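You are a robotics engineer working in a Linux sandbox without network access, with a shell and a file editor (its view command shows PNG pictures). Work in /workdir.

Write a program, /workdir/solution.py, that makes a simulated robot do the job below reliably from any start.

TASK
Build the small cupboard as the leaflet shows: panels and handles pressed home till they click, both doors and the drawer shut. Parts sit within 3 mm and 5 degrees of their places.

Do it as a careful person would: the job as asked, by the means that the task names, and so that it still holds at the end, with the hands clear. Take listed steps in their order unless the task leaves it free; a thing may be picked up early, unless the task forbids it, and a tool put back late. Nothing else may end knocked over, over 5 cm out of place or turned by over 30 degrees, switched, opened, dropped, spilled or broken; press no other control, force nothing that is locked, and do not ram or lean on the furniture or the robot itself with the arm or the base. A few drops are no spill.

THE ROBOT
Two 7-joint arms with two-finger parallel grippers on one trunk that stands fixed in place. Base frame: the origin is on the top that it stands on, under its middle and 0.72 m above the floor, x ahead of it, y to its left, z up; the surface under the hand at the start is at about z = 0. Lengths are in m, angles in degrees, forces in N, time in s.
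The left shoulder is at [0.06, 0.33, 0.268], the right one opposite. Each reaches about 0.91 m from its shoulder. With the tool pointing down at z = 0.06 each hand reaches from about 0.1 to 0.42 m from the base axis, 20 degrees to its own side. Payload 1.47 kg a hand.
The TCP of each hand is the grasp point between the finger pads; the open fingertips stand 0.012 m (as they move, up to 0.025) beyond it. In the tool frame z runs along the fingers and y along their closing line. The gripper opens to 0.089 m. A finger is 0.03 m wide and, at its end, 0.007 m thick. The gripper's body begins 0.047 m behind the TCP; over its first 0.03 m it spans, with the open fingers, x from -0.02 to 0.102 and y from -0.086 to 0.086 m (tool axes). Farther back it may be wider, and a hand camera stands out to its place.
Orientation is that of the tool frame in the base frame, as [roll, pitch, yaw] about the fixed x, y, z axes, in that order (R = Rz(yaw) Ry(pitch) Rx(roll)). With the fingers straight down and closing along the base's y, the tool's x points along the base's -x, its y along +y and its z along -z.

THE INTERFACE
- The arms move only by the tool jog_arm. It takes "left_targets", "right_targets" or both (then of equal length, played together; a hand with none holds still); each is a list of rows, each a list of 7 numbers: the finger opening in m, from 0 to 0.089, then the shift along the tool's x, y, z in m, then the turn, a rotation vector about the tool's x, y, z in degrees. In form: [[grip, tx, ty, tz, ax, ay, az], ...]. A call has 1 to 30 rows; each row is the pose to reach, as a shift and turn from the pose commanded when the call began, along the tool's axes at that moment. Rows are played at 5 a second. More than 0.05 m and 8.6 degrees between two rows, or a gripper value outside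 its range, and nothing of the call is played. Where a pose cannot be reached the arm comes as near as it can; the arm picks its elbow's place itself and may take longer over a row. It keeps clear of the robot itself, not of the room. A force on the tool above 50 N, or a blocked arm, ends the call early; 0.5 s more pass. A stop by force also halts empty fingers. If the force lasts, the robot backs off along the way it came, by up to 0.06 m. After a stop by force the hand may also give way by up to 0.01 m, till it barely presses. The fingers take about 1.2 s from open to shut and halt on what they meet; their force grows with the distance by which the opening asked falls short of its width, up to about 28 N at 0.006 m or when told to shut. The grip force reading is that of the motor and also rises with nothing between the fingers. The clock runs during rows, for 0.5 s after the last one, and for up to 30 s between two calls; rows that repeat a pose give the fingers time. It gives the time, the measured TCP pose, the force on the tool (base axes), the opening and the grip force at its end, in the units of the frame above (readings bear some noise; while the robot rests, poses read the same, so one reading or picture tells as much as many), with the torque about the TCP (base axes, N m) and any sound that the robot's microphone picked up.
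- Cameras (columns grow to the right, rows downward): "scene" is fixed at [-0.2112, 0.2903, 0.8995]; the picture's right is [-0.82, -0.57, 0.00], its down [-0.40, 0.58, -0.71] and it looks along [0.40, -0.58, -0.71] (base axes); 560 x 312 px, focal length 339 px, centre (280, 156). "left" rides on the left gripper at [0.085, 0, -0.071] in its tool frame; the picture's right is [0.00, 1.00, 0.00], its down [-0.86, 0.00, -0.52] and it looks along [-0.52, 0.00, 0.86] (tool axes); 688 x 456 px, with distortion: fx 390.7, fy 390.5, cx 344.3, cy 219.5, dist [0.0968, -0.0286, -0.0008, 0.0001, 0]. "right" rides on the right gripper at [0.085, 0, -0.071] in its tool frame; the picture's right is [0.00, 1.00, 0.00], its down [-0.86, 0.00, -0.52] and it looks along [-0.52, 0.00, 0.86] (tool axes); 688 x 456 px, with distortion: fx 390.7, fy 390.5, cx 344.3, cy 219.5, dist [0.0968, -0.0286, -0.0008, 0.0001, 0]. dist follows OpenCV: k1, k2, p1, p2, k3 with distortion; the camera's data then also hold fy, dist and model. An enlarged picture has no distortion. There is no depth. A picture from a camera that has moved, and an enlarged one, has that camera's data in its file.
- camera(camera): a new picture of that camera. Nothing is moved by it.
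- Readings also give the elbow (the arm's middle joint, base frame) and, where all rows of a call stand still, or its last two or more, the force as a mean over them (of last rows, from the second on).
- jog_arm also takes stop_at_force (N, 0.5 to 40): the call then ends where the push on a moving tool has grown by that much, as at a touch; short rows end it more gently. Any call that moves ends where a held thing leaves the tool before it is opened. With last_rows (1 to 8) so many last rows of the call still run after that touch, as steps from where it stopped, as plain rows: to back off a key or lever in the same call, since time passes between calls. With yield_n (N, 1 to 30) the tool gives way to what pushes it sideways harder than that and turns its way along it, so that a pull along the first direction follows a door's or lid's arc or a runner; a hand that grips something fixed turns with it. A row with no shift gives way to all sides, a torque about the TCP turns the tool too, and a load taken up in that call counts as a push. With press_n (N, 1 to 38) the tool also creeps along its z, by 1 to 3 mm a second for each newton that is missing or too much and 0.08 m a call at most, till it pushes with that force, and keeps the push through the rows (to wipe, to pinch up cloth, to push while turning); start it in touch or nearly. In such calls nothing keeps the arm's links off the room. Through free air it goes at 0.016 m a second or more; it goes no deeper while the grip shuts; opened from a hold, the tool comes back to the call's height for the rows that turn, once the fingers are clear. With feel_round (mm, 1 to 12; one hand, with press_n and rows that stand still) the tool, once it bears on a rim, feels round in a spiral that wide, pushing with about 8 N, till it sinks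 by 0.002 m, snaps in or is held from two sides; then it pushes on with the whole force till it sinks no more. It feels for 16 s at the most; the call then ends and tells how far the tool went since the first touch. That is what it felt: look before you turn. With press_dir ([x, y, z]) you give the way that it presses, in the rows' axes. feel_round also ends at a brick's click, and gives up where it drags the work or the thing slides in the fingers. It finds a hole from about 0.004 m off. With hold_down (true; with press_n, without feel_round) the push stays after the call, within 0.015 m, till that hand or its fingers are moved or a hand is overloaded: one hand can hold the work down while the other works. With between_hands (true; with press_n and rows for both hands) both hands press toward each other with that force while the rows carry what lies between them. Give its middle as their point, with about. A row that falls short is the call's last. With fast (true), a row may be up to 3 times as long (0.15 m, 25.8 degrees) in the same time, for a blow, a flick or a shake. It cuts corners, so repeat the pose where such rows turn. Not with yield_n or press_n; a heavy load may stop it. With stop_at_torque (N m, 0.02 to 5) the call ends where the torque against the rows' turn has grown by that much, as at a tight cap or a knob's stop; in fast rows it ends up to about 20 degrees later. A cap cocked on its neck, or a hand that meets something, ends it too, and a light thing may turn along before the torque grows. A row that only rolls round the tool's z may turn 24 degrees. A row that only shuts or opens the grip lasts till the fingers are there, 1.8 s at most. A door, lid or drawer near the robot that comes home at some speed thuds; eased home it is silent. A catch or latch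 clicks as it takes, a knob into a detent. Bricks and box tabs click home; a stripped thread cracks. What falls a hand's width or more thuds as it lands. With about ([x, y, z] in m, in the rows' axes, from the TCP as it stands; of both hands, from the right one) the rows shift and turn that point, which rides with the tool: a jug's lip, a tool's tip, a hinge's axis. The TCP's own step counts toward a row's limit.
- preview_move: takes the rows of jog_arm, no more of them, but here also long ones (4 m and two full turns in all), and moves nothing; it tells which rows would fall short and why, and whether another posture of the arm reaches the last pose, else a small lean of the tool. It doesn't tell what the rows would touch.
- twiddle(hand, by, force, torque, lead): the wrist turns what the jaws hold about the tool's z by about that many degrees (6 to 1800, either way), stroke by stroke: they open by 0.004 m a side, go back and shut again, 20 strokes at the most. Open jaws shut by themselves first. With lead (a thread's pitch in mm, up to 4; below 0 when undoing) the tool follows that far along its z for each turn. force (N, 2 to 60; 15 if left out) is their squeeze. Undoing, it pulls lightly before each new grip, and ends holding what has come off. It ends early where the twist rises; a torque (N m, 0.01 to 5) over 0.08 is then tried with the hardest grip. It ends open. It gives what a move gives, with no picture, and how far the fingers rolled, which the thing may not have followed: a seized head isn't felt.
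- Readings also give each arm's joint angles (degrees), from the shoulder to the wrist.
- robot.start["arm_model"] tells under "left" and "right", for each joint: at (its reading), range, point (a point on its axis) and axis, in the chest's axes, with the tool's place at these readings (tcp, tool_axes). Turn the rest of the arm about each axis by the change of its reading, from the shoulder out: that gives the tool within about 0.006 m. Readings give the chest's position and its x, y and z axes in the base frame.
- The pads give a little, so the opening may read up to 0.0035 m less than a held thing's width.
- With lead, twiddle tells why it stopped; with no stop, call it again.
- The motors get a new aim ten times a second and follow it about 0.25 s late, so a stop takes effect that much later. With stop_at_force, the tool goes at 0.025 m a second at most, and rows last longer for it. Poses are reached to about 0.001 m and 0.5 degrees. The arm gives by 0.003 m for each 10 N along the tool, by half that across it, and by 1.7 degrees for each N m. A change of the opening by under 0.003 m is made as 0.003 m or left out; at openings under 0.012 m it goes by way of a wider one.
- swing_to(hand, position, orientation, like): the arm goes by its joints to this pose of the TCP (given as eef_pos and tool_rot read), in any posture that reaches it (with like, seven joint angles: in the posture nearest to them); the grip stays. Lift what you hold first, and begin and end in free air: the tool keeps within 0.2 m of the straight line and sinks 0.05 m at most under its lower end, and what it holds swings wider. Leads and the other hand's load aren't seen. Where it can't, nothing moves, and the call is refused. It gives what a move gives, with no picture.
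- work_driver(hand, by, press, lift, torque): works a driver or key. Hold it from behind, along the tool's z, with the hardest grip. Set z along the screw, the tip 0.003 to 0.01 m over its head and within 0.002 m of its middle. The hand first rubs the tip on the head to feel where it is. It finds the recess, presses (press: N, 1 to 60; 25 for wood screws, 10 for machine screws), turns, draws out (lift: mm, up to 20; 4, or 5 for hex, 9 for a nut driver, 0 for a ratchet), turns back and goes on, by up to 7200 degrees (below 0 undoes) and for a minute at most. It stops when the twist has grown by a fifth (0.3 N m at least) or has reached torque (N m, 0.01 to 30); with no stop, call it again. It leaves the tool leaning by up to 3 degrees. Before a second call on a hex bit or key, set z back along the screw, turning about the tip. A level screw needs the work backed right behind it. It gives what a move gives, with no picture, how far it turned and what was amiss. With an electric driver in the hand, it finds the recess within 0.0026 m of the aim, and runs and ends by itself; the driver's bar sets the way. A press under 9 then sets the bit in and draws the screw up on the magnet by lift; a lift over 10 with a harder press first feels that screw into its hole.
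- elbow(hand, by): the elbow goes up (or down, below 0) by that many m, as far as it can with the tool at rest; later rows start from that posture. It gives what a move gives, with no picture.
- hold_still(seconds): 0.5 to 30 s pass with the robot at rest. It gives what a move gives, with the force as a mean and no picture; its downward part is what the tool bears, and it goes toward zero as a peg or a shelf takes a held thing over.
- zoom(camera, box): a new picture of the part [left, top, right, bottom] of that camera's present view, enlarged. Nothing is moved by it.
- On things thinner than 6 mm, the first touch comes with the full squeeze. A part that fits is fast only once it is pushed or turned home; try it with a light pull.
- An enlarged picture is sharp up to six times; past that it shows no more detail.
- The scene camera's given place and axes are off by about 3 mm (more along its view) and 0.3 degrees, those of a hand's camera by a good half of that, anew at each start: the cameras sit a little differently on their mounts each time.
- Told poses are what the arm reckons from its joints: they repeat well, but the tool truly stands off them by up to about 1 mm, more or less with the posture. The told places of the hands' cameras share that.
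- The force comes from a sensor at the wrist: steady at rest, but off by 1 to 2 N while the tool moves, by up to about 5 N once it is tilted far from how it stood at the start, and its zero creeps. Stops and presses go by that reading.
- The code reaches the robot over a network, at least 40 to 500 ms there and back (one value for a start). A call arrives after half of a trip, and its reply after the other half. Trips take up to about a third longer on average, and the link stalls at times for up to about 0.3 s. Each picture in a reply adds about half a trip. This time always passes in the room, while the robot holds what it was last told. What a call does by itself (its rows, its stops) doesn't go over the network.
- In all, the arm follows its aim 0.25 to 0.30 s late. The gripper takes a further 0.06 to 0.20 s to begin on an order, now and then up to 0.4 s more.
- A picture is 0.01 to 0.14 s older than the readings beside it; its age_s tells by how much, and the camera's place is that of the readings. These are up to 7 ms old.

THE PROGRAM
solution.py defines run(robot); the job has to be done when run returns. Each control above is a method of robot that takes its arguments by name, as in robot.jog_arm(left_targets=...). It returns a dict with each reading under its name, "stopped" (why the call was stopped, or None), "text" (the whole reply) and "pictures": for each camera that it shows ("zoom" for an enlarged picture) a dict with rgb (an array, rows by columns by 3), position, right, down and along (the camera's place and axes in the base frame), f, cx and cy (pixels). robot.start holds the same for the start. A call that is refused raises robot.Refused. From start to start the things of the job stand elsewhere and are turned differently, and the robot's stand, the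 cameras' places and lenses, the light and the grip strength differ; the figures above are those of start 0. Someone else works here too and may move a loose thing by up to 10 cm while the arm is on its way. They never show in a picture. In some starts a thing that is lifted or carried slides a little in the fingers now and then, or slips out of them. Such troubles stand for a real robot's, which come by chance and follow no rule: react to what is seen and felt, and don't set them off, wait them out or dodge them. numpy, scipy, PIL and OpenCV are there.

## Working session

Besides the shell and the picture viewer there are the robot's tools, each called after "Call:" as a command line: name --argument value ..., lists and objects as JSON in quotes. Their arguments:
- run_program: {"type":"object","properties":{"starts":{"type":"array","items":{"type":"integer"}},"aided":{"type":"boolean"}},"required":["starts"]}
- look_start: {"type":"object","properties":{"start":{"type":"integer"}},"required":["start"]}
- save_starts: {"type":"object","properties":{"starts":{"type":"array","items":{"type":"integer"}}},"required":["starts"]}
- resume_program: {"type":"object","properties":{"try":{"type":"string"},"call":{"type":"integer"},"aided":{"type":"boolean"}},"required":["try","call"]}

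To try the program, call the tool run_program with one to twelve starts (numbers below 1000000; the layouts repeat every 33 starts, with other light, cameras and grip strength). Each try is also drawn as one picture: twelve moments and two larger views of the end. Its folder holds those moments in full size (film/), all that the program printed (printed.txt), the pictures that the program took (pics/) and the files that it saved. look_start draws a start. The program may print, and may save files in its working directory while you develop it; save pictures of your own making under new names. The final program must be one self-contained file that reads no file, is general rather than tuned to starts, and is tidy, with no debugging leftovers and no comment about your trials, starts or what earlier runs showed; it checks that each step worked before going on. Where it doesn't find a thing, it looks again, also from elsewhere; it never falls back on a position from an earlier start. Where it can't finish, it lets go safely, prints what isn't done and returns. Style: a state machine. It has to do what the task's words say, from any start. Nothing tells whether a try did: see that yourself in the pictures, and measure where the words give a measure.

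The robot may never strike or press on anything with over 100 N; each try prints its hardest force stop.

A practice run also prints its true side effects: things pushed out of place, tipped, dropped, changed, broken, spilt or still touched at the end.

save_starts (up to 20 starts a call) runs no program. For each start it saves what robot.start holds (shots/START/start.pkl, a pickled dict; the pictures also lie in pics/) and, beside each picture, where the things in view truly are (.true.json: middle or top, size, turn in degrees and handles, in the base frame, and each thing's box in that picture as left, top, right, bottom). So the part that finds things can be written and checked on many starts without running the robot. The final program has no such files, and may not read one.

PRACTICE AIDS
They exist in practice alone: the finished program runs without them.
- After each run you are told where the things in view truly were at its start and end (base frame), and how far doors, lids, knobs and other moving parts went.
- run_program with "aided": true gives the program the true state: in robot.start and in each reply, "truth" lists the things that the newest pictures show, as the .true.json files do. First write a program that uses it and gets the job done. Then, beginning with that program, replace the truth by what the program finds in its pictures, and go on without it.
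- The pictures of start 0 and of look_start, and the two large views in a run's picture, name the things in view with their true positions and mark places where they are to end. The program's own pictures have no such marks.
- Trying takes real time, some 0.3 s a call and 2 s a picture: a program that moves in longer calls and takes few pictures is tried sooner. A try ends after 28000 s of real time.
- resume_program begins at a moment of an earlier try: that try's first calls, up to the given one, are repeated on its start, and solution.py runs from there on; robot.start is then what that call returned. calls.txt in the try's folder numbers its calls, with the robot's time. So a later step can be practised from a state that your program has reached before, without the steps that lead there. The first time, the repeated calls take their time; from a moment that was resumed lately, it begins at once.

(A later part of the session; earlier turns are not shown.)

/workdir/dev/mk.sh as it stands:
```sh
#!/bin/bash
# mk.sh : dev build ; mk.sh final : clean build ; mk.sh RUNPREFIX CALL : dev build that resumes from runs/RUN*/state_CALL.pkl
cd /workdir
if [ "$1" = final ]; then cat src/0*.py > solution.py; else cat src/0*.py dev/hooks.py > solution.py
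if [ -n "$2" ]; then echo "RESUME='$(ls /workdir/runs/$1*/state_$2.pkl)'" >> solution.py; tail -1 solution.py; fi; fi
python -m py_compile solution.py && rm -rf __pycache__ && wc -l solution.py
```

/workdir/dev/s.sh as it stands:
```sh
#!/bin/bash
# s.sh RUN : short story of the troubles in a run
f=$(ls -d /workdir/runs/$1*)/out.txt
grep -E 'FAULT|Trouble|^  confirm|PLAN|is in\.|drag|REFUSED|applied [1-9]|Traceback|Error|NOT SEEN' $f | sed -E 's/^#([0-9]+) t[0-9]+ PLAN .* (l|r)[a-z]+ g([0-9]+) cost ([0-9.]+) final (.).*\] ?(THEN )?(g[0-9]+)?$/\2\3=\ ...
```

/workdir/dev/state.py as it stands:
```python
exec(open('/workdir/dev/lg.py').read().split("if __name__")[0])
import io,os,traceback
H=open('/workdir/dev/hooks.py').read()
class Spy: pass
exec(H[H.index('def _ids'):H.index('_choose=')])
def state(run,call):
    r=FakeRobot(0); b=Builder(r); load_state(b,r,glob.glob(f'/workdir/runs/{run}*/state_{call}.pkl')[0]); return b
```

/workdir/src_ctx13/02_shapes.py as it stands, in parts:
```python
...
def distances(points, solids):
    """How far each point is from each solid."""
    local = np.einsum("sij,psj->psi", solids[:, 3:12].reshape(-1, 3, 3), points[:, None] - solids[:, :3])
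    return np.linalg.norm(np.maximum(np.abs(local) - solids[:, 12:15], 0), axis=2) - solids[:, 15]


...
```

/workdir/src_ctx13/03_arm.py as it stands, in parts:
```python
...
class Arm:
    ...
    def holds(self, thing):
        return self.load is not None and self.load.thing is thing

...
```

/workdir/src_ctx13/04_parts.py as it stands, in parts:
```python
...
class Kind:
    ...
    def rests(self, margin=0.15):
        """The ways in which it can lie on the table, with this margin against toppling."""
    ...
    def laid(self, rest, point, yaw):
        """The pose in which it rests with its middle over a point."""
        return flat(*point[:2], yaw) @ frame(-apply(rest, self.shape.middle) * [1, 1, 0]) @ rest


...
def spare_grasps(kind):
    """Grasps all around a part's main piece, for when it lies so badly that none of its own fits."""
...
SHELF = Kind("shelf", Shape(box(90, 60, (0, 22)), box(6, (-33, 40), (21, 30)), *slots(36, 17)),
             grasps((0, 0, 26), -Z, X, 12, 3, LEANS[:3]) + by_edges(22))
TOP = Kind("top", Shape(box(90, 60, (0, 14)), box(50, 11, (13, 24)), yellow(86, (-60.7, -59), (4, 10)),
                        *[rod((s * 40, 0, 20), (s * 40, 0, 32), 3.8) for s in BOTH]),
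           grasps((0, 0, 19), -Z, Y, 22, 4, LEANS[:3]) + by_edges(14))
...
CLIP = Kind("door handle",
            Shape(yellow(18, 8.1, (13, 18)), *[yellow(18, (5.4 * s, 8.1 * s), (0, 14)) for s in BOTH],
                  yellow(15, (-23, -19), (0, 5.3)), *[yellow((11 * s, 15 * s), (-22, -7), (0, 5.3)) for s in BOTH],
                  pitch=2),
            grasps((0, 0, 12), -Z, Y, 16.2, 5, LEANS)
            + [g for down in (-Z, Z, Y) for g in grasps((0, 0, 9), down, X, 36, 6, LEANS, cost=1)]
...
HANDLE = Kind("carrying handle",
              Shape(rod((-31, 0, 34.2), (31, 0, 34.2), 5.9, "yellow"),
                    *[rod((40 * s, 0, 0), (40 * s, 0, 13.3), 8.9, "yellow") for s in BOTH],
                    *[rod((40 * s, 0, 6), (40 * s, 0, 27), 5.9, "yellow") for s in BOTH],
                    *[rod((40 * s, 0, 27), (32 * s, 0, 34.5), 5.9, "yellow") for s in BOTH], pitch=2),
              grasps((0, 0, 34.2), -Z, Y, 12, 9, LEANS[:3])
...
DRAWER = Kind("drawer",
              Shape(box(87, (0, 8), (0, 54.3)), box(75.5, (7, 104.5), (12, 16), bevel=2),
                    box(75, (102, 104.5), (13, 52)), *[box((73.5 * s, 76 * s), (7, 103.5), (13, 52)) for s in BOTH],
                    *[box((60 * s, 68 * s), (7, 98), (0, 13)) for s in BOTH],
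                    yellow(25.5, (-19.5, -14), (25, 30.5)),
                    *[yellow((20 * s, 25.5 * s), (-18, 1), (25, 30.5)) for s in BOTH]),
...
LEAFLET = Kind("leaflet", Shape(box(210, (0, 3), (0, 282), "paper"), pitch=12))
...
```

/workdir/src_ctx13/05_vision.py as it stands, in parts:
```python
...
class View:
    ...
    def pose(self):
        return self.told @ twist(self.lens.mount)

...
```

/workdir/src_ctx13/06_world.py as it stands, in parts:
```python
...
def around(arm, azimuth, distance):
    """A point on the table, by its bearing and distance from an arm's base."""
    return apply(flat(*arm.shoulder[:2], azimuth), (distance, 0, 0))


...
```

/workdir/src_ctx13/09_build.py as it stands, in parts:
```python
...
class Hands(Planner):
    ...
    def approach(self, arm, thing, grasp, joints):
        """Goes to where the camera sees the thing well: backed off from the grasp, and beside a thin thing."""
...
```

```bash
cd /workdir && cat dev/dry.py | head -120; cat > dev/t51.py <<'E'
# reach map near the right base
exec(open('/workdir/dev/state.py').read())
b=state('033_start211',441); rng=np.random.default_rng(1)
part=[t for t in b.things if t.kind is HANDLE][0]
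b.things=[t for t in b.things if t is part or t is b.cupboard or t.kind is LEAFLET]
def can_approach(arm,thing,grasp,joints):
    ok=[]
    old=b.travel; b.travel=lambda *a,**k: ok.append(1)
    arm.opening=grasp.opening
    try: b.approach(arm,thing,grasp,joints)
    except Trouble: pass
    b.travel=old
    return bool(ok)
for kind in (HANDLE,CLIP,DRAWER,SHELF,TOP):
    part.kind=kind; rest=kind.rests()[0] if kind is HANDLE else np.eye(4)
    for r in (.085,.1,.115,.13,.145,.16,.18,.2):
        own=spare=app=n=0; t=time.time()
        for k in range(16):
            az=rng.uniform(-110,100); part.pose=kind.laid(rest,around(b.right,az,r),rng.uniform(0,360))
            if distances(np.array([around(b.right,0,0)+[0,0,.005]]),part.solids).min()<.064: continue
            n+=1
            H=b.holds(part,part.pose); own+=bool(H)
            app+=any(can_approach(a,part,g,q) for (a,g),(c,q) in H.items())
            if not H:
                down=[g for g in spare_grasps(kind) if (part.pose@g.tool)[2,2]<0]; spare+=bool(b.holds(part,part.pose,among=down))
        if n: print(kind.name,r,'n',n,'own',own,'approach',app,'spare',spare,'%.1fs'%(time.time()-t))
E
python dev/t51.py
```

```text
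# kinematic dry run of the whole Builder; perception stubbed by truth
exec(open('/workdir/dev/t13.py').read().split("if __name__")[0])
import traceback
DROP=os.environ.get('DROP')
class Sim(FakeRobot):
    def __init__(s,start):
        super().__init__(start); s.t=0; s.n=0; s.notes=[]; s.grasps={}; s.vias=0
    def bind(s,b): s.b=b; s.q={a.side:a.joints.copy() for a in b.arms}; s.cmd={a.side:a.pose.copy() for a in b.arms}; s.w={a.side:a.width for a in b.arms}; s.arm={a.side:a for a in b.arms}
    def reply(s,side,pose):
        s.n+=1
        return {f'{side}_eef_pos':pose[:3,3],f'{side}_tool_rot':Rotation.from_matrix(pose[:3,:3]).as_euler('xyz',degrees=True),f'{side}_joint angles':s.q[side],f'{side}_width':s.w[side],f'{side}_ft_force':np.zeros(3),f'{side}_torque':np.zeros(3)}
    def ik(s,a,q,T):
        for _ in range(25):
            F=a.frames(q); e=np.r_[(T-F[7])[:3,3],.3*rotation_vector(T@inverse(F[7]))]
            if np.abs(e).max()<2e-4: break
            ax=np.array([f[:3,2-k%2] for k,f in enumerate(F[:7])])*a.signs[:,None]
            J=np.c_[np.cross(ax,F[7][:3,3]-np.array([f[:3,3] for f in F[:7]])),.3*ax].T
            d=J.T@np.linalg.solve(J@J.T+1e-4*np.eye(6),e)
            J=J*~(((q<=a.limits[0]-5)&(d<0))|((q>=a.limits[1]+5)&(d>0))); d=J.T@np.linalg.solve(J@J.T+1e-4*np.eye(6),e)
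            q=np.clip(q+np.clip(np.degrees(d),-10,10),a.limits[0]-5,a.limits[1]+5)
        return q,np.abs(e).max()
    def note(s,x):
        x+=' in '+'>'.join(f.name for f in traceback.extract_stack() if f.filename=='<string>' and f.name not in('note','_call','jog','jog_arm','run','<module>','one'))+' '+s.b.step.kind.name if s.b.steps else ''
        if x not in s.notes: s.notes.append(x)
    def jog_arm(s,left_targets=None,right_targets=None,**k):
        side='left' if left_targets else 'right'; rows=left_targets or right_targets; a=s.arm[side]; base=s.cmd[side]; prev=base; Q=[]
        for r in rows:
            T=base@twist(np.r_[r[1:4],np.radians(r[4:7])]); d,an=gap(prev,T); assert d<=.05 and an<=8.6,(d,an); prev=T
            s.q[side],e=s.ik(a,s.q[side],T); Q.append(s.q[side]); s.t+=max(.2,d/.025 if 'stop_at_force' in k else 0)
            if e>.002: s.note('SHORT')
        if not a.fits(np.array(Q),a.hand(),s.b.obstacles(a,[s.b.move.thing] if s.b.move else []),0): s.note('LINKS')
        s.cmd[side]=T; s.t+=.9; s.w[side]=max(rows[-1][0],s.grasps[side].width if s.grasps.get(side) else 0)
        return s.reply(side,T)
    def swing_to(s,hand,position,orientation,like):
        if s.arm[hand].load: s.high=max(getattr(s,'high',0),position[2]); s.tilt=max(getattr(s,'tilt',0),180-tilt_of(s.arm[hand].frames(np.array(like))[7]))
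        s.t+=1.2+np.abs(s.q[hand]-like).max()/70; s.q[hand]=np.array(like); s.cmd[hand]=frame(position,Rotation.from_euler('xyz',orientation,degrees=True).as_matrix()); return s.reply(hand,s.cmd[hand])
locate=lambda shape,guess,*a:(1,guess)
class Dry(Builder):
    def view(s,*a,**k): s.robot.t+=1; s.views+=1
    def observe(s,thing,arm,*a): s.view(); s.note(thing,thing.pose,arm); return True
    def calibrate(s,arm):
        v,t=max([(s.vantages(t,[arm]),t) for t in s.standing() if t is s.cupboard or t.kind in BOARDS],key=lambda o:(min(len(o[0]),3),o[1] is s.cupboard))
        if len(v)<3: s.robot.note('CAL%d'%len(v))
        s.circle(v,None,4); arm.lens.calibrated=True
    def check(s):
        if s.done[-1].kind in(*DOORS,CLIP,DRAWER) and not s.vantages(s.cupboard,sides=FRONT): s.robot.note('NOFRONT')
        if s.done[-1].kind in(RIGHT_DOOR,DRAWER):
            for st in s.done[3:5]:
                g=[st]+[o for o in s.done if o.kind is CLIP and gap(o.seat,st.seat)[0]<.09]
                t=Thing(Kind('d',joined([(m.kind,inverse(st.seat)@m.seat) for m in g])),s.cupboard.pose@st.seat); s.spread=lambda *a,**k:1/0; full=s.cupboard.kind; s.cupboard.kind=assembly([o for o in s.done if o not in g])
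                try:
                    for sp in st.spots[:len(g)]: s.point_at(t,apply(t.pose,np.array(sp)*MM),t.pose[:3,1],0,(0,12,25,45,65))
                    s.robot.note('NODOORPOKE')
                except ZeroDivisionError: pass
                del s.spread; s.cupboard.kind=full
        if s.done[-1].kind is DRAWER:
            v=s.vantages(s.cupboard,[s.move.arm],sides=FRONT) or s.vantages(s.cupboard,sides=FRONT)
            if v: c=inverse(s.cupboard.pose)@v[0][1]@CAMERA; s.out+='F%d(%.0f,%.0f)'%(len(v),180-tilt_of(c),np.degrees(np.arctan2(c[0,3],-c[1,3])))
        return super().check()
    def point_at(s,*a):
        r=super().point_at(*a)
        if r is None and a[0].kind is DRAWER: s.robot.note('NOPOKE')
        return r
    def recover(s): s.robot.notes.append('  at '+' > '.join(f.name for f in traceback.extract_tb(s.tb))); return super().recover()
    def look_around(s):
        s.overview(); W=s.W; s.things,s.insert,s.cupboard,s.fixed,s.floor,s.bare=W.things,W.insert,W.cupboard,W.fixed,W.floor,W.bare
        for t in s.things:
            if t.kind in BOARDS: s.look(*s.vantages(t)[0])
        s.surveyed=True; return s.choose
    def choose(s):
        while s.surveyed and s.steps and not s.count(s.step.kind): s.done.append(s.steps.pop(0)); s.cupboard.kind=assembly(s.done); s.out+='? '
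        if s.surveyed and s.steps and DROP and len(s.done) not in s.dropped and not s.placed and s.checked and not s.cramped():
            s.dropped.add(len(s.done)); th=next(t for t in s.things if t.kind is s.step.kind); rng=s.random; a,b=th.middle,s.cupboard.middle; R=th.kind.rests(); old=th.pose,th.pocket; th.pocket=None
            for _ in range(50):
                p=a+rng.uniform()*(b-a)+rng.normal(size=3)*.05; th.pose=th.kind.laid(R[rng.integers(len(R))] if th.kind not in(SHELF,TOP,DRAWER) else np.eye(4),p,rng.uniform(0,360))
                if p[0]>.1 and clearance(th.solids,np.vstack([s.blockers(th),*[x.links(s.parked[x])[:1] for x in s.arms]]))>.003:
                    if not s.plan(th,s.step): s.out+='X'; continue
                    break
            else: th.pose,th.pocket=old
        return super().choose()
    def take(s,m):
        s.robot.grasps[m.arm.side]=m.grasp; super().take(m); s.out+=m.arm.side[0].upper()+('%.0f'%(m.grasp.cost*10) if m.grasp.cost else '')+('cup(%.0f,%.0f)'%(gap(m.goal,m.thing.pose)[0]*1000,gap(m.goal,m.thing.pose)[1]) if m.thing is s.cupboard else '')+(' ' if m.final else '=' if m.then else '>')
    def let_go(s,arm): s.robot.grasps[arm.side]=None; super().let_go(arm)
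    def lower(s,arm,goal,shifts=None): arm.settle(arm.holding(mm(z=14)@goal)); arm.feel(arm.holding(goal)); return np.zeros(3)
    def press(s,arm,*a): s.robot.t+=5; arm.heard='snap'; return True
    def route(s,*a):
        t=time.time(); r=super().route(*a); s.robot.vias+=len(r)-2; s.slow=max(s.slow,time.time()-t); return r
def one(n,verbose=False,jitter=0):
    global print
    W=world_of(n%33)
    if W is None: print(n,'incomplete'); return
    if n>=33:
        rng=np.random.default_rng(n)
        for t in W.things:
            if t.pocket is None and t.kind not in(INSERT,LEAFLET):
                for k in range(20):
                    old=t.pose; c=frame(t.middle*[1,1,0]); t.pose=shift(*rng.uniform(-.05,.05,2))@c@turn('z',rng.uniform(-30,30))@inverse(c)@old
                    if clearance(t.solids,np.vstack([o.solids for o in W.things if o is not t]))>.015 and min(np.linalg.norm((t.middle-a.shoulder)[:2]) for a in W.arms)>(.19 if t.kind in BOARDS else .115) and t.middle[0]>.1: break
                    t.pose=old
    r=Sim(n%33); b=Dry(r); b.W=W; b.robot=r; r.bind(b); b.out=''; b.dropped=set(); b.views=0; b.slow=0; t0=time.time()
    import builtins; msgs=[]; print=lambda *a,**k:(msgs.append(' '.join(map(str,a))),setattr(b,'tb',sys.exc_info()[2]))
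    try: b.run()
    except Exception: msgs.append('Trouble '+traceback.format_exc()[-600:])
    print=builtins.print
    b.out+=' z%.2f t%.0f'%(r.high,r.tilt); print('%2d %s| left %d calls %d t%.0f views %d vias %d slow %.1f cpu %.0f'%(n,b.out,len(b.steps),r.n,r.t,b.views,r.vias,b.slow,time.time()-t0),*['\n      '+m for m in dict.fromkeys(r.notes+[m for m in msgs if 'Trouble' in m])],flush=True)
    return b
if __name__=='__main__':
    for n in map(int,sys.argv[1:]): one(n)
carrying handle 0.085 n 2 own 0 approach 0 spare 0 0.8s
carrying handle 0.1 n 11 own 0 approach 0 spare 0 1.5s
carrying handle 0.115 n 16 own 13 approach 13 spare 0 1.2s
carrying handle 0.13 n 16 own 13 approach 13 spare 0 1.3s
carrying handle 0.145 n 16 own 16 approach 16 spare 0 1.2s
carrying handle 0.16 n 16 own 16 approach 16 spare 0 1.2s
carrying handle 0.18 n 16 own 16 approach 16 spare 0 1.1s
carrying handle 0.2 n 16 own 16 approach 16 spare 0 0.9s
door handle 0.085 n 7 own 1 approach 1 spare 3 4.1s
door handle 0.1 n 16 own 16 approach 16 spare 0 3.4s
door handle 0.115 n 16 own 16 approach 16 spare 0 3.7s
door handle 0.13 n 16 own 16 approach 16 spare 0 4.1s
door handle 0.145 n 16 own 16 approach 16 spare 0 4.4s
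door handle 0.16 n 16 own 16 approach 16 spare 0 4.4s
door handle 0.18 n 16 own 16 approach 16 spare 0 3.6s
door handle 0.2 n 16 own 16 approach 16 spare 0 3.1s
drawer 0.13 n 8 own 8 approach 8 spare 0 1.9s
drawer 0.145 n 10 own 10 approach 10 spare 0 2.2s
drawer 0.16 n 13 own 13 approach 13 spare 0 3.2s
drawer 0.18 n 16 own 16 approach 16 spare 0 4.6s
drawer 0.2 n 16 own 16 approach 16 spare 0 4.7s
shelf 0.13 n 3 own 3 approach 3 spare 0 0.2s
shelf 0.145 n 3 own 3 approach 3 spare 0 0.2s
shelf 0.16 n 10 own 10 approach 10 spare 0 0.9s
shelf 0.18 n 16 own 16 approach 16 spare 0 1.4s
shelf 0.2 n 16 own 16 approach 16 spare 0 1.2s
top 0.13 n 1 own 0 approach 0 spare 0 1.1s
top 0.145 n 5 own 5 approach 5 spare 0 0.4s
top 0.16 n 10 own 10 approach 10 spare 0 0.6s
top 0.18 n 16 own 16 approach 16 spare 0 1.1s
top 0.2 n 16 own 16 approach 16 spare 0 0.9s
```

```bash
cd /workdir && cp solution.py old/final_039.py && dev/mk.sh && echo "PATIENCE=6" >> solution.py
```

```text
2721 solution.py
```

Call:
run_program --starts '[442]' --aided true

```text
start 442: the program ran to its end; ended at 1738 s after 830 calls; force stops 0; side effects: none; picture: runs/040_start442/film.png
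truly, at the start (base frame, m): small cupboard plinth middle [0.244, 0.103, 0.014], turned -164.0 degrees; left small pink door middle [0.379, 0.434, 0.065], turned -95.0 degrees; right small pink door middle [0.368, 0.311, 0.065], turned -95.0 degrees; small drawer middle [0.472, -0.32, 0.027], turned -153.0 degrees; tall back panel middle [0.483, 0.363, 0.066], turned -95.0 degrees; tall side panel middle [0.434, 0.429, 0.066], turned 175.0 degrees; tall side panel middle [0.423, 0.306, 0.066], turned 175.0 degrees; door handle middle [0.146, -0.235, 0.009], turned -3.0 degrees; door handle middle [0.176, -0.292, 0.009], turned -73.0 degrees; small cupboard shelf middle [0.233, -0.108, 0.015], turned 159.0 degrees; low back panel middle [0.319, 0.378, 0.044], turned -95.0 degrees; low side panel middle [0.27, 0.445, 0.044], turned 175.0 degrees; low side panel middle [0.258, 0.321, 0.044], turned 175.0 degrees; small cupboard top middle [0.434, 0.043, 0.016], turned 93.0 degrees; packing insert middle [0.374, 0.373, 0.014], turned -95.0 degrees; small cupboard leaflet middle [0.665, 0.051, 0.133], turned -92.0 degrees
truly, at the end (base frame, m): small cupboard plinth middle [0.269, 0.107, 0.014], turned 175.0 degrees; left small pink door middle [0.315, 0.157, 0.071], turned 175.0 degrees; right small pink door middle [0.23, 0.163, 0.071], turned 176.0 degrees; small drawer middle [0.269, 0.123, 0.17], turned 175.0 degrees; tall back panel middle [0.264, 0.055, 0.072], turned 176.0 degrees; tall side panel middle [0.187, 0.113, 0.072], turned -4.0 degrees; tall side panel middle [0.35, 0.101, 0.072], turned -4.0 degrees; door handle middle [0.299, 0.166, 0.112], turned 175.0 degrees; door handle middle [0.247, 0.169, 0.112], turned 176.0 degrees; small cupboard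 shelf middle [0.269, 0.107, 0.137], turned 176.0 degrees; low back panel middle [0.265, 0.055, 0.171], turned 176.0 degrees; low side panel middle [0.187, 0.113, 0.171], turned -4.0 degrees; small cupboard top middle [0.269, 0.107, 0.214], turned 176.0 degrees; carrying handle middle [0.269, 0.107, 0.243], turned 176.0 degrees
in 14 troubles 5 The cupboard is built. calls 830 clock 1738 real 2522 cpu 282 views 98
```

```bash
cd /workdir && cp old/final_039.py solution.py; awk '/The top is in/{p=1} p' runs/040_start442/out.txt | cut -c1-200 | head -120
```

```text
The top is in.
  v90 l observe cupboard [-0.4 -0.6  0. ] [0.  0.  0.3] q0.95 err [-0.8 -0.9] -0.1 
   truth: cup [0.5 1.1] -0.1 | top [  0.  -0. 214.] y0 t0
#676 t1457 PLAN carrying handle right g13 cost 5.6 final False q [-23 -16   0 172 -28  43 -29] -> [  -7   42   45  163  -47  -85 -117]
  v91 r observe carrying handle [ 0.8 -0.   0.3] [0.  0.1 0. ] q0.88 err [-1.6  0.2] 0.2 tilt 98/97 
   #695 r put_down z258.2 F[-1.1  0.1 -0.5] w11.9  
   #696 r put_down z244.6 F[-0.9  0.   0.5] w11.9 row 10: F 
#698 t1512 PLAN carrying handle left g3 cost 0.1 final True q [ 53 -28   0 138   0  70  69] -> [ 50 -37   0 142   0  75  66]
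  v92 l observe carrying handle [2.3 2.4 0. ] [0.  0.  0.2] q0.94 err [1.2 0.7] 0.1 
   #714 l sound z287.1 F[-0.2  0.1  0.7] w11.9  
   #715 l sound z280.7 F[0.  0.3 1.2] w11.9 row 6: F 
      sounded -0.1 applied 0.0
   #719 l lower z274.0 F[0.1 0.  1. ] w11.9 row 10: F 
      h1.2 (0.0 0.0)
   #720 l press z274.0 F[ 0.2 -2.5  3.8] w11.9  
   #721 l press z273.7 F[ 1.4 -0.6  9.3] w11.9  
   #722 l press z273.3 F[ 0.4 -1.3 13.6] w11.9  
   #723 l press z272.6 F[ 0.4 -2.7 17.1] w11.9  snap
   #724 l press z272.6 F[ 0.3 -0.7  2.9] w11.9  
The carrying handle is in.
  v93 l observe cupboard [0.3 0.6 0. ] [ 0.   0.  -0.2] q0.85 err [-0.5 -0.3] -0.3 
   truth: cup [0.4 0.4] -0.3 | carrying  [  0.  -0. 243.] y0 t0
#729 t1568 PLAN cupboard left g6 cost 0.1 final False q [ 50 -37   0 142   0  75  66] -> [ 46 -34   0 140   0  73  42]
  v94 l observe cupboard [-0.4 -0.3  0. ] [0.  0.  0.2] q0.97 err [-0.9 -0.6] -0.1 
   #738 l put_down z273.1 F[-0.5  0.  -8.7] w11.9 row 7: F 
#740 t1592 PLAN drawer right g0 cost 0.3 final True q [  6   4   0 143   0  31 -20] -> [67 20  0 94  0 64 72]
  v95 r observe cupboard [0.8 0.6 0. ] [ 0.   0.  -0.2] q0.86 err [ 0.3 -0.2] 0.5 
#749 t1610 PLAN drawer right g0 cost 0.1 final True q [  6   4   0 143   0  31 -20] -> [67 20  0 94  0 64 72]
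  v96 r observe drawer [0.6 1.  0. ] [0.  0.  0.2] q0.92 err [-1.8 -0.4] 0.8 
   #764 r slide_drawer z202.6 F[-0.4  0.2 -1.4] w8.1  
   #765 r slide_drawer z203.2 F[-0.6  0.1 -1.5] w8.1   T [-1. -7. -1.] [281.9 270.9]
   #766 r slide_drawer z202.8 F[-0.6  0.3 -1.5] w8.1   T [-2. -8. -1.] [282.  269.5]
   #767 r slide_drawer z203.5 F[-0.6  0.1 -1.6] w8.1   T [ 0. -6. -1.] [281.8 267.4]
   #768 r slide_drawer z202.6 F[-0.5  0.3 -1.5] w8.1   T [-3. -6. -1.] [281.8 266.6]
   #769 r slide_drawer z202.9 F[-0.6  0.2 -1.5] w8.1   T [-2. -7. -1.] [281.5 264.3]
   #770 r slide_drawer z202.4 F[-0.6  0.2 -1.4] w8.1   T [ 0. -7. -1.] [281.7 263.3]
   #771 r slide_drawer z202.6 F[-0.4  0.2 -1.6] w8.1   T [-1. -3.  0.] [281.3 261.3]
   #772 r slide_drawer z202.6 F[-0.4  0.3 -1.5] w8.1   T [-3. -5.  0.] [281.7 260.6]
   #773 r slide_drawer z202.9 F[-0.4  0.6 -1.4] w8.1   T [-8. -3.  0.] [280.8 259.5]
   #774 r slide_drawer z202.5 F[-0.3  0.4 -1.5] w8.1   T [-5. -2. -1.] [280.9 258.1]
   #775 r slide_drawer z202.9 F[-0.5  0.2 -1.5] w8.1   T [-1. -7. -1.] [280.5 255.6]
   #776 r slide_drawer z202.7 F[-0.5  0.2 -1.5] w8.1   T [-1. -5. -1.] [280.7 254.9]
   #777 r slide_drawer z202.7 F[-0.5  0.2 -1.5] w8.1   T [-3. -6. -1.] [281. 253.]
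   #778 r slide_drawer z202.4 F[-0.4  0.2 -1.5] w8.1   T [-1. -4.  0.] [280. 252.]
   #779 r slide_drawer z203.1 F[-0.6  0.4 -1.3] w8.1   T [-4. -7. -1.] [280.7 250.1]
   #780 r slide_drawer z202.8 F[-0.5  0.2 -1.6] w8.1   T [-1. -4.  0.] [279.9 249.1]
   #781 r slide_drawer z202.9 F[-0.6  0.3 -1.5] w8.1   T [-1. -7. -1.] [280.1 247.5]
   #782 r slide_drawer z202.7 F[-0.7  0.3 -1.5] w8.1   T [-2. -9.  0.] [280.4 245.2]
   #783 r slide_drawer z202.5 F[-0.4  0.3 -1.4] w8.1   T [-3. -6.  0.] [279.7 244.2]
   #784 r slide_drawer z203.1 F[-0.4  0.3 -1.5] w8.1   T [-1. -5. -1.] [279.9 242.6]
   #785 r slide_drawer z202.5 F[-0.5  0.5 -1.4] w8.1   T [-5. -6. -1.] [279.5 238.2]
   #786 r slide_drawer z202.7 F[-0.3  0.2 -1.8] w8.1   T [-1. -4.  0.] [278.9 233.4]
   #787 r slide_drawer z202.3 F[-0.5  0.3 -1.6] w8.1   T [-3. -7. -1.] [278.8 229.3]
   #788 r slide_drawer z203.1 F[-0.4  0.2 -1.5] w8.1   T [-1. -3. -2.] [278.3 224.4]
   #789 r slide_drawer z202.3 F[-0.6  0.4 -1.5] w8.1   T [-5. -8. -1.] [278.  219.8]
   #790 r slide_drawer z202.9 F[-0.6  0.3 -1.5] w8.1   T [-2. -7. -1.] [278.  215.5]
   #791 r slide_drawer z202.6 F[-0.4  0.3 -1.6] w8.1   T [-1. -4. -1.] [277.6 210.8]
   #792 r slide_drawer z202.9 F[-0.1  0.1 -1.7] w8.1   T [-2. -5.  2.] [276.7 206.7]
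   #793 r slide_drawer z202.2 F[-0.6  0.3 -1.5] w8.1   T [-3. -7. -1.] [276.7 201.9]
   #794 r slide_drawer z202.4 F[-0.6  0.3 -1.4] w8.1   T [-1. -6. -1.] [276.5 197.6]
   #803 r shut z209.7 F[-0.6  0.  -0.4] w0.0   T [-3. -6.  1.] [278.6 228.3]
   #804 r shut z209.5 F[-0.4  0.1 -0.5] w0.0   T [-4. -4.  0.] [278. 223.]
   #805 r shut z209.4 F[-0.4  0.3 -0.5] w0.0   T [-6. -4.  0.] [278.  217.2]
   #806 r shut z208.8 F[-0.5  0.4 -0.4] w0.0   T [-7. -5.  1.] [277.1 211.9]
   #807 r shut z209.0 F[-0.5  0.1 -0.4] w0.0   T [-5. -6.  1.] [277.2 206.4]
   #808 r shut z209.0 F[-0.3  0.4 -0.5] w0.0   T [-5. -3.  0.] [276.2 200.9]
   #809 r shut z208.7 F[-0.3  0.1 -0.3] w0.0   T [-3. -1. -1.] [276.1 195.2]
   #810 r shut z208.7 F[-0.5  0.3 -0.5] w0.0   T [-7. -5.  0.] [276.  189.3]
   #811 r shut z208.8 F[-0.3  0.4 -0.6] w0.0   T [-4. -5.  0.] [275.2 188.2]
   #812 r shut z210.0 F[-0.3  0.6 -0.3] w0.0   T [-6. -3.  0.] [275.5 186.3]
   #813 r shut z209.5 F[-0.4  0.3 -0.4] w0.0   T [-5. -3.  0.] [275.8 185.2]
   #814 r shut z209.5 F[-0.8  1.3 -0.6] w0.0   T [-3.  0. -1.] [275.2 184.2]
   #815 r shut z210.2 F[ 0.1  3.1 -0.1] w0.0   T [ 0. -4.  1.] [275.2 183. ]
The drawer is in.
  v97 l observe cupboard [-0.1 -1.8  0. ] [0.  0.  0.3] q0.77 err [ 0.1 -1.9] 0.8 
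  v97 check cupboard [ 0.4 -0.2  0.1] [ 0.   0.  -0.9] q0.81
  v97 check cupboard [ 0.2 -0.3  0.5] [0.  0.  0.2] q0.87
  v97 check cupboard [ 0.7 -0.  -1. ] [0. 0. 0.] q0.85
   truth: cup [0.  1.9] 0.8 | drawer [  1.4 -15.9 170. ] y0 t0
The cupboard is built.
END calls 830 clock 1738 real 2522 cpu 282 views 98
```

```bash
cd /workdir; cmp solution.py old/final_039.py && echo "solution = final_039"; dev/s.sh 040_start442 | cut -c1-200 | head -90
```

```text
solution = final_039
l0F [tall back, tall side] l0F slid 5.8 [tall side, left door] l0F slid 13.4 [right door, door handle] l11> l0F !door handle slipped out. @True(438,227,22 t135) err [1.1 0.8] -0.3 tilt 136/136 #289 t5
```

```bash
cd /workdir && dev/s.sh 040_start442; echo; grep -n -v "^   #\|^      " runs/040_start442/out.txt | awk -F: '$1>0' | sed -n '/door handle slipped/,/The shelf is in/p' | cut -c1-180 | head -110
```

```text
l0F [tall back, tall side] l0F slid 5.8 [tall side, left door] l0F slid 13.4 [right door, door handle] l11> l0F !door handle slipped out. @True(438,227,22 t135) err [1.1 0.8] -0.3 tilt 136/136 #289 t585 NOPLAN here 0 !door handle lay badly. @True(410,192,19 t139) err [ 0.8 -0. ] -0.2 tilt 140/139 r26> !door handle slipped out. @True(330,-170,18 t180) err [0.2 1. ] 0.4 tilt 180/180 #368 t795 NOPLAN here 0 drag293.8[-0.3 -0.2 -0.4] drag293.6[-0.2 -0.2 -0.3] drag183.9[ 0. -0.3 -0.2] drag59.1[-0.2 -0.2 -0.2] drag59.3[-0.2 -0.2 -0.3] drag58.8[-0.3 -0.1 -0.2] drag46.2[-0.3 -0.5 0.6] drag45.8[-1.5 -0.7 5.2] drag45.7[-2.2 0. 5.7] drag64.8[-0.1 -0.5 -0.3] !door handle lay where no hand could take it. @True(407,-168,18 t180) err [-0.1 0.5] 0.1 tilt 180/180 r20> r62> r56> r0F slid 3.1 [door handle] r3F !shelf slipped out. @True(234,-109,-1 t0) err [ 0.6 -0.8] 0.0 l0F slid 2.8 [shelf, low back] r0F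 slid 2.8 [low side, low side, top] r13> l3F [carrying handle] l6> r0F [drawer] 

116:Trouble: the door handle slipped out of the fingers.
117:  v34 pinpoint door handle [-52.1  -6.2   7.7] [ 28.4 -11.   40.6] q0.56
118:  v34 seek door handle 437.9 228.3 22.4 y101.4 t135.9 q0.88
119:  v37 pinpoint door handle [-0.5 -0.1  0.3] [-0.2 -0.4 -0.8] q0.87
120:  v37 seek door handle 438.2 227.9 22.1 y101.7 t135.8 q0.87
121:  v37 lying door handle 439.5 229.6 19.0 y97.3 t139.6 q0.59
122:  confirm door handle True 438.2 227.8 22.1 y101.7 t135.8 False err [1.1 0.8] -0.3 tilt 136/136
123:  v38 l observe cupboard [ 0.1 -0.2  0. ] [0.  0.  0.1] q0.85 err [-0.6 -0.5] -0.1 
124:  v38 check cupboard [ 0.1  0.1 -0.3] [ 0.   0.  -0.2] q0.84
125:  v38 check cupboard [-0.4 -0.7 -0.3] [0.  0.  0.6] q0.65
126:   truth: cup [0.4 0.6] -0.1 | door hand [-26.  -61.1 112. ] y-1 t0
127:#289 t585 NOPLAN here 0
128:  v39 r observe door handle [-0.6 -0.  -0.2] [-0.  -0.1  0.1] q0.97 err [0.5 0.7] -0.5 tilt 136/136 
129:Trouble: the door handle lay badly.
131:  v42 pinpoint door handle [ 0.8 -1.9 -1.4] [-1.5  0.  -0.5] q0.86
132:  v42 seek door handle 410.9 194.4 13.1 y-179.7 t115.2 q0.79
133:  v45 pinpoint door handle [-0.1  0.2  0.1] [0.4 0.1 0.6] q0.91
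134:  v45 seek door handle 410.8 192.6 18.8 y0.0 t138.4 q0.91
135:  v45 lying door handle 410.8 192.4 19.0 y-0.2 t139.6 q0.91
136:  confirm door handle True 410.8 192.4 19.0 y-0.2 t139.6 False err [ 0.8 -0. ] -0.2 tilt 140/139
137:  v46 r observe cupboard [0.1 0.2 0. ] [ 0.   0.  -0.2] q0.87 err [-0.5 -0.3] -0.3 
138:  v46 check cupboard [ 0.1 -0.1 -0.2] [ 0.   0.  -0.3] q0.87
139:  v46 check cupboard [-0.2 -0.7 -0.1] [0.  0.  0.6] q0.73
140:   truth: cup [0.4 0.4] -0.3 | door hand [-26.  -61.1 112. ] y-1 t0
141:#332 t687 PLAN door handle right g26 cost 23.3 final False q [ 59  58   0  58  -8  76 152] -> [ 28  22   0 121  -7  60 -11]
142:  v47 r observe door handle [-0.3 -0.4 -0.3] [ 0.   0.1 -0.2] q0.96 err [ 0.5 -0.4] 0.0 tilt 140/139 
144:Trouble: the door handle slipped out of the fingers.
145:  v50 pinpoint door handle [ 3.9  5.5 15.9] [-14.6  16.2  -0.8] q-0.15
146:  v50 seek door handle 325.2 -177.8 11.1 y-21.0 t93.8 q0.82
147:  v53 pinpoint door handle [2.2 1.6 0.4] [-4.5 -1.  -1. ] q0.66
148:  v53 seek door handle 330.7 -170.0 17.9 y160.4 t179.2 q0.87
149:  v53 lying door handle 330.7 -170.0 18.0 y160.4 t180.0 q0.89
150:  confirm door handle True 330.7 -170.0 18.0 y160.4 t180.0 False err [0.2 1. ] 0.4 tilt 180/180
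151:  v54 r observe cupboard [-0.1 -0.2  0. ] [0.  0.  0.1] q0.87 err [-0.6 -0.5] -0.3 
152:  v54 check cupboard [ 0.1 -0.1 -0.2] [ 0.   0.  -0.2] q0.87
153:  v54 check cupboard [-0.2 -0.7 -0.2] [0.  0.  0.6] q0.72
154:   truth: cup [0.4 0.6] -0.3 | door hand [-26.  -61.1 112. ] y-1 t0
155:#368 t795 NOPLAN here 0
166:Trouble: the door handle lay where no hand could take it.
167:  v57 pinpoint door handle [ 3.9  0.2 -1.5] [-0.2  0.1 -2.2] q0.87
168:  v57 seek door handle 407.1 -168.5 19.5 y162.6 t179.8 q0.87
169:  v60 pinpoint door handle [-0.3  0.2  1.7] [ 0.4  0.2 -0.6] q0.90
170:  v60 seek door handle 407.4 -168.4 17.9 y163.1 t179.6 q0.90
171:  v60 lying door handle 407.4 -168.4 18.0 y163.1 t180.0 q0.90
172:  confirm door handle True 407.4 -168.4 18.0 y163.1 t180.0 False err [-0.1  0.5] 0.1 tilt 180/180
173:  v61 r observe cupboard [-0.3  0.   0. ] [0. 0. 0.] q0.85 err [-0.8 -0.4] -0.2 
174:  v61 check cupboard [ 0.1 -0.  -0.2] [ 0.   0.  -0.3] q0.86
175:  v61 check cupboard [-0.2 -0.7 -0.2] [0.  0.  0.7] q0.72
176:   truth: cup [0.7 0.6] -0.2 | door hand [-26.  -61.1 112. ] y-1 t0
177:#401 t866 PLAN door handle right g20 cost 21.1 final False q [ 24   7   0 147   0  25 131] -> [ 24   6   0 148   0  24 -20]
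178:  v62 r observe door handle [ 0.3 -0.4  0. ] [0.  0.  0.5] q0.93 err [0.3 0.1] -0.4 tilt 180/180 
181:#418 t922 PLAN door handle right g62 cost 16.9 final False q [ 30  30   0 110  -8  73  -9] -> [ -3  41   0 165 -39 -75 -20]
182:  v63 r observe door handle [-0.2 -1.4  0. ] [0.  0.  0.1] q0.95 err [-0.  -0.8] -0.1 tilt 180/180 
185:#436 t976 PLAN door handle right g56 cost 8.5 final False q [ 30  31   0 108  -8  73  -9] -> [ 46  36   0 111 -34  80 157]
186:  v64 r observe door handle [0.1 0.  0.5] [ 0. -0.  0.] q0.99 err [-0.2  0.4] 0.0 tilt 90/90 
189:#455 t1036 PLAN door handle right g0 cost 0.1 final True q [ 23   6   0 147   0  25  23] -> [ 73  12   0 117   0  49  56]
190:  v65 r observe door handle [-0.9 -1.   0. ] [ 0.  0. -0.] q0.99 err [-0.9 -0.9] -0.0 
202:The door handle is in.
203:  v66 r observe cupboard [-0.1  0.4  0. ] [0.  0.  0.1] q0.87 err [-0.9 -0. ] -0.1 
204:  v66 check cupboard [ 0.  -0.1 -0.1] [ 0.   0.  -0.4] q0.88
205:  v66 check cupboard [ 0.1 -0.   0. ] [0.  0.  0.3] q0.82
206:   truth: cup [0.9 0.3] -0.1 | door hand [-25.7 -60.1 112. ] y-1 t0 | door hand [ 25.5 -60.1 112. ] y0 t0
207:#485 t1090 PLAN shelf right g3 cost 0.1 final True q [ 52 -13   0 166   0  26 -16] -> [ 67   4   0 121   0  53 -39]
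208:  v67 r observe shelf [0.  1.2 0. ] [0. 0. 0.] q0.86 err [-0.4 -1.5] -0.2 
210:Trouble: the shelf slipped out of the fingers.
211:  v70 pinpoint shelf [-1.8  1.7 -1.3] [-0.   0.  -0.8] q0.89
212:  v70 seek shelf 234.6 -109.0 -1.0 y158.0 t0.1 q0.89
213:  v73 pinpoint shelf [-0.2  0.  -0.3] [ 0.2 -0.  -0. ] q0.95
214:  v73 seek shelf 234.7 -109.1 -1.3 y158.0 t0.1 q0.95
215:  v73 lying shelf 235.0 -108.8 0.0 y158.0 t0.0 q0.87
216:  confirm shelf True 234.7 -109.1 -1.3 y158.0 t0.1 False err [ 0.6 -0.8] 0.0
217:  v74 r observe cupboard [ 0.3 -0.3  0. ] [0. 0. 0.] q0.87 err [-0.6 -0.3] -0.1 
218:  v74 check cupboard [ 0.  -0.1 -0.2] [ 0.   0.  -0.4] q0.86
219:  v74 check cupboard [0.1 0.  0. ] [0.  0.  0.2] q0.82
220:   truth: cup [0.5 0.4] -0.1 | door hand [-25.7 -60.1 112. ] y-1 t0 | door hand [ 25.5 -60.1 112. ] y0 t0
221:#512 t1144 PLAN shelf left g0 cost 0.3 final True q [ 68  17   0 127   0  34 -43] -> [ 50 -32   0 156   0  56 -22]
222:  v75 l observe cupboard [-0.1 -0.5  0. ] [ 0.  0. -0.] q0.95 err [-0.7 -0.8] -0.1 
223:#521 t1166 PLAN shelf left g0 cost 0.1 final True q [ 68  17   0 127   0  34 -43] -> [ 50 -33   0 156   0  56 -22]
224:  v76 l observe shelf [-0.4 -0.2  0. ] [0.  0.  0.2] q0.88 err [ 0.1 -0.9] 0.2 
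235:The shelf is in.
```

```bash
cd /workdir && ls runs/038_start333/*.pkl runs/038_start358/*.pkl | tr '\n' ' '; echo; grep -v "^      " runs/038_start333/out.txt | sed -n '/NOPLAN/,$p' | cut -c1-170 | head -50; echo ......; grep -v "^      " runs/038_start358/out.txt | tail -32 | cut -c1-170; cat dev/f.py
```

```text
runs/038_start333/log.pkl runs/038_start333/state_101.pkl runs/038_start333/state_124.pkl runs/038_start333/state_127.pkl runs/038_start333/state_138.pkl runs/038_start333/state_157.pkl runs/038_start333/state_160.pkl runs/038_start333/state_169.pkl runs/038_start333/state_188.pkl runs/038_start333/state_191.pkl runs/038_start333/state_208.pkl runs/038_start333/state_211.pkl runs/038_start333/state_228.pkl runs/038_start333/state_231.pkl runs/038_start333/state_248.pkl runs/038_start333/state_251.pkl runs/038_start333/state_268.pkl runs/038_start333/state_271.pkl runs/038_start333/state_32.pkl runs/038_start333/state_63.pkl runs/038_start333/state_82.pkl runs/038_start333/state_98.pkl runs/038_start358/log.pkl runs/038_start358/state_106.pkl runs/038_start358/state_113.pkl runs/038_start358/state_154.pkl runs/038_start358/state_157.pkl runs/038_start358/state_159.pkl runs/038_start358/state_162.pkl runs/038_start358/state_197.pkl runs/038_start358/state_201.pkl runs/038_start358/state_228.pkl runs/038_start358/state_232.pkl runs/038_start358/state_244.pkl runs/038_start358/state_266.pkl runs/038_start358/state_275.pkl runs/038_start358/state_292.pkl runs/038_start358/state_295.pkl runs/038_start358/state_311.pkl runs/038_start358/state_314.pkl runs/038_start358/state_330.pkl runs/038_start358/state_333.pkl runs/038_start358/state_34.pkl runs/038_start358/state_349.pkl runs/038_start358/state_352.pkl runs/038_start358/state_62.pkl runs/038_start358/state_72.pkl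 runs/038_start358/state_91.pkl 
#160 t412 NOPLAN here 0
   #161 r drag z294.4 F[-0.2  0.6  0.3] w0.0  
   #162 r drag z191.2 F[1.  0.1 0.2] w0.0  
   #163 r drag z66.0 F[ 1.1 -0.1  0.4] w0.0  
   #164 r drag z66.2 F[ 1.1 -0.2  0.4] w0.0  
   #165 r drag z66.2 F[ 0.8 -0.1  0.3] w0.0  
   #166 r drag z54.7 F[1.2 0.1 0.7] w0.0 row 8: F 
   #167 r drag z54.4 F[ 0.3 -0.1  5.4] w0.0  
   #168 r drag z52.7 F[ 0.8 -0.5  0.5] w0.0  
   #169 r drag z73.2 F[ 1.4 -0.1  0. ] w0.0  
Trouble: the tall side lay where no hand could take it.
  v38 pinpoint tall side [21.9  8.5 25.7] [-0.3  0.2  5.1] q0.73
  v38 seek tall side 359.4 -218.4 8.3 y-22.2 t77.6 q0.75
  v41 pinpoint tall side [2.3 0.4 1.6] [ 0.5 -0.2 -4.8] q0.89
  v41 seek tall side 361.0 -220.7 9.0 y-23.4 t78.1 q0.89
  v41 lying tall side 360.8 -221.3 5.0 y-22.1 t90.0 q0.38
  confirm tall side True 361.0 -220.7 9.0 y-23.4 t78.1 False err [ 0.8 -0.7] 22.6 tilt 78/78
  v42 r observe cupboard [ 0.1 -0.2  0. ] [-0. -0. -0.] q0.96 err [-0.8  1. ] 0.2 
   truth: cup [ 1.3 -0.2] 0.2 | tall back [-0.9 52.3 72. ] y0 t0
#191 t486 NOPLAN here 0
Trouble: no hand can bring the tall side to its seat.
  v45 pinpoint tall side [-2.2 -0.7 -0.4] [-0.1  0.2  4.2] q0.73
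  v45 seek tall side 359.0 -219.5 8.4 y-22.4 t77.9 q0.73
  v48 pinpoint tall side [2.1 0.7 0.5] [ 0.2 -0.1 -4.3] q0.90
  v48 seek tall side 360.8 -220.6 9.2 y-23.4 t78.1 q0.90
  v48 lying tall side 360.7 -221.1 5.0 y-22.1 t90.0 q0.38
  confirm tall side True 360.8 -220.6 9.2 y-23.4 t78.1 False err [ 0.7 -0.6] 22.6 tilt 78/78
  v49 r observe cupboard [ 0.1  0.1 -0. ] [-0. -0. -0.] q0.96 err [-0.6  1.1] 0.2 
   truth: cup [ 1.2 -0.3] 0.2 | tall back [-0.9 52.3 72. ] y0 t0
#211 t538 NOPLAN here 0
Trouble: no hand can bring the tall side to its seat.
  v52 pinpoint tall side [-1.8 -0.9 -0.2] [-0.1  0.   4.5] q0.74
  v52 seek tall side 359.1 -219.9 8.4 y-22.4 t78.0 q0.74
  v55 pinpoint tall side [2.  0.7 0. ] [ 0.2 -0.1 -4.4] q0.89
  v55 seek tall side 361.0 -220.6 9.0 y156.6 t78.1 q0.90
  v55 lying tall side 322.2 -315.7 5.0 y157.5 t90.0 q0.37
  confirm tall side True 361.0 -220.6 9.0 y156.6 t78.1 False err [-0.8  0.8] 22.6 tilt 78/78
  v56 r observe cupboard [-0.1 -0.   0. ] [0. 0. 0.] q0.95 err [-0.7  1. ] 0.2 
   truth: cup [ 1.3 -0.3] 0.2 | tall back [-0.9 52.3 72. ] y0 t0
#231 t589 NOPLAN here 0
Trouble: no hand can bring the tall side to its seat.
  v59 pinpoint tall side [ 2.   1.3 -0.3] [ 0.2 -0.1  4.3] q0.76
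  v59 seek tall side 359.0 -219.8 7.9 y157.6 t77.9 q0.77
  v62 pinpoint tall side [-2.1 -1.   0.3] [-0.3  0.1 -4.4] q0.92
  v62 seek tall side 361.0 -220.6 8.9 y-23.5 t78.2 q0.92
  v62 lying tall side 360.9 -221.1 5.0 y-22.2 t90.0 q0.39
  confirm tall side True 361.0 -220.6 8.9 y-23.5 t78.2 False err [ 0.8 -0.9] 22.5 tilt 78/78
  v63 r observe cupboard [ 0.1  0.1 -0. ] [-0. -0. -0.] q0.96 err [-0.6  1.1] 0.2 
   truth: cup [ 1.3 -0.4] 0.2 | tall back [-0.9 52.3 72. ] y0 t0
#251 t637 NOPLAN here 0
......
  v53 pinpoint left door [0.3 0.  0.4] [-0.5  0.3  0.5] q0.88
  v53 seek left door 350.9 58.8 19.1 y-77.5 t90.4 q0.88
  v56 pinpoint left door [-0.1  0.1 -0.5] [ 0.5 -0.2 -0.6] q0.98
  v56 seek left door 350.4 58.9 19.1 y-77.3 t89.8 q0.98
  v56 lying left door 351.5 56.8 31.4 y-77.4 t90.0 q0.44
  confirm left door True 350.4 58.9 19.1 y-77.3 t89.8 False err [ 1.9 -1.1] -0.3 tilt 90/90
  v57 r observe cupboard [-0.2  0.5  0. ] [0. 0. 0.] q0.90 err [ 2.7 -1.5] 0.5 
   truth: cup [ 2.9 -1. ] 0.5 | left pink [ 29. 106.  19.] y-85 t90 | tall side [81.9  0.6 72. ] y-179 t0 | tall side [-81.9  -0.6  72. ] y0 t0
#314 t746 NOPLAN here 0
Trouble: no hand can bring the left door to its seat.
  v60 pinpoint left door [ 0.1 -0.2  0.5] [-0.5  0.1  0.6] q0.88
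  v60 seek left door 350.9 58.8 19.2 y-77.5 t90.4 q0.88
  v63 pinpoint left door [-0.2 -0.  -0.5] [ 0.5 -0.2 -0.5] q0.98
  v63 seek left door 350.3 58.8 19.3 y-77.3 t89.8 q0.98
  v63 lying left door 351.0 56.5 31.4 y-77.5 t90.0 q0.41
  confirm left door True 350.3 58.8 19.3 y-77.3 t89.8 False err [ 1.8 -1.3] -0.3 tilt 90/90
  v64 r observe cupboard [ 0.1 -0.2  0. ] [0. 0. 0.] q0.91 err [ 2.8 -1.6] 0.5 
   truth: cup [ 3.  -1.2] 0.5 | left pink [ 29. 106.  19.] y-85 t90 | tall side [81.9  0.6 72. ] y-179 t0 | tall side [-81.9  -0.6  72. ] y0 t0
#333 t789 NOPLAN here 0
Trouble: no hand can bring the left door to its seat.
  v67 pinpoint left door [0.3 0.1 0.6] [-0.5  0.2  0.5] q0.87
  v67 seek left door 351.0 58.8 19.2 y-77.6 t90.4 q0.87
  v70 pinpoint left door [-0.2 -0.  -0.6] [ 0.5 -0.2 -0.5] q0.98
  v70 seek left door 350.4 58.8 19.2 y-77.3 t89.8 q0.98
  v70 lying left door 351.4 56.5 31.4 y-77.4 t90.0 q0.42
  confirm left door True 350.4 58.8 19.2 y-77.3 t89.8 False err [ 1.9 -1.2] -0.3 tilt 90/90
  v71 r observe cupboard [-0.  -0.1  0. ] [ 0.  0. -0.] q0.91 err [ 2.7 -1.7] 0.5 
   truth: cup [ 3.  -1.3] 0.5 | left pink [ 29. 106.  19.] y-85 t90 | tall side [81.9  0.6 72. ] y-179 t0 | tall side [-81.9  -0.6  72. ] y0 t0
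#352 t834 NOPLAN here 0
Trouble: no hand can bring the left door to its seat.
Not done: left door, right door, door handle, door handle, shelf, low back, low side, low side, top, carrying handle, drawer
END calls 355 clock 848 real 1616 cpu 148 views 72
# f.py RUN cols scale idx.. : pictures with the best recorded fit drawn
exec(open('/workdir/dev/lg.py').read().split("if __name__")[0])
L=load(sys.argv[1]); ims=[]; idx=[int(a) for a in sys.argv[4:]]
for i in idx:
    e=L[abs(i)]; v=V(e); im=v.rgb[:,:,::-1].copy()
    if e['fits'] and i>0:
        for name in {f[3] for f in e['fits']}:
            T,q,P,_=max([f for f in e['fits'] if f[3]==name],key=lambda f:f[1])
            draw(v,joined(cup(e)[1]) if name=='cupboard' else KINDS[name].shape,T,im=im,colour=(0,0,255) if name!='cupboard' else (255,128,0))
    ims.append(im)
sheet(ims,int(sys.argv[2]),float(sys.argv[3]),labels=['%d %s'%(i,L[abs(i)]['who'][-1]) for i in idx])
```

```bash
cd /workdir && python dev/f.py 038_start333 3 0.6 -39 -40 -41 && cp dev/m.png /tmp/a.png && python dev/f.py 038_start358 3 0.6 -54 -55 -56 && python -c "
import cv2,numpy as np
a,b=cv2.imread('/tmp/a.png'),cv2.imread('dev/m.png'); w=max(a.shape[1],b.shape[1])
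cv2.imwrite('dev/m.png',np.vstack([np.pad(x,((0,0),(0,w-x.shape[1]),(0,0))) for x in (a,b)]))"
```

```text
(no output)
```

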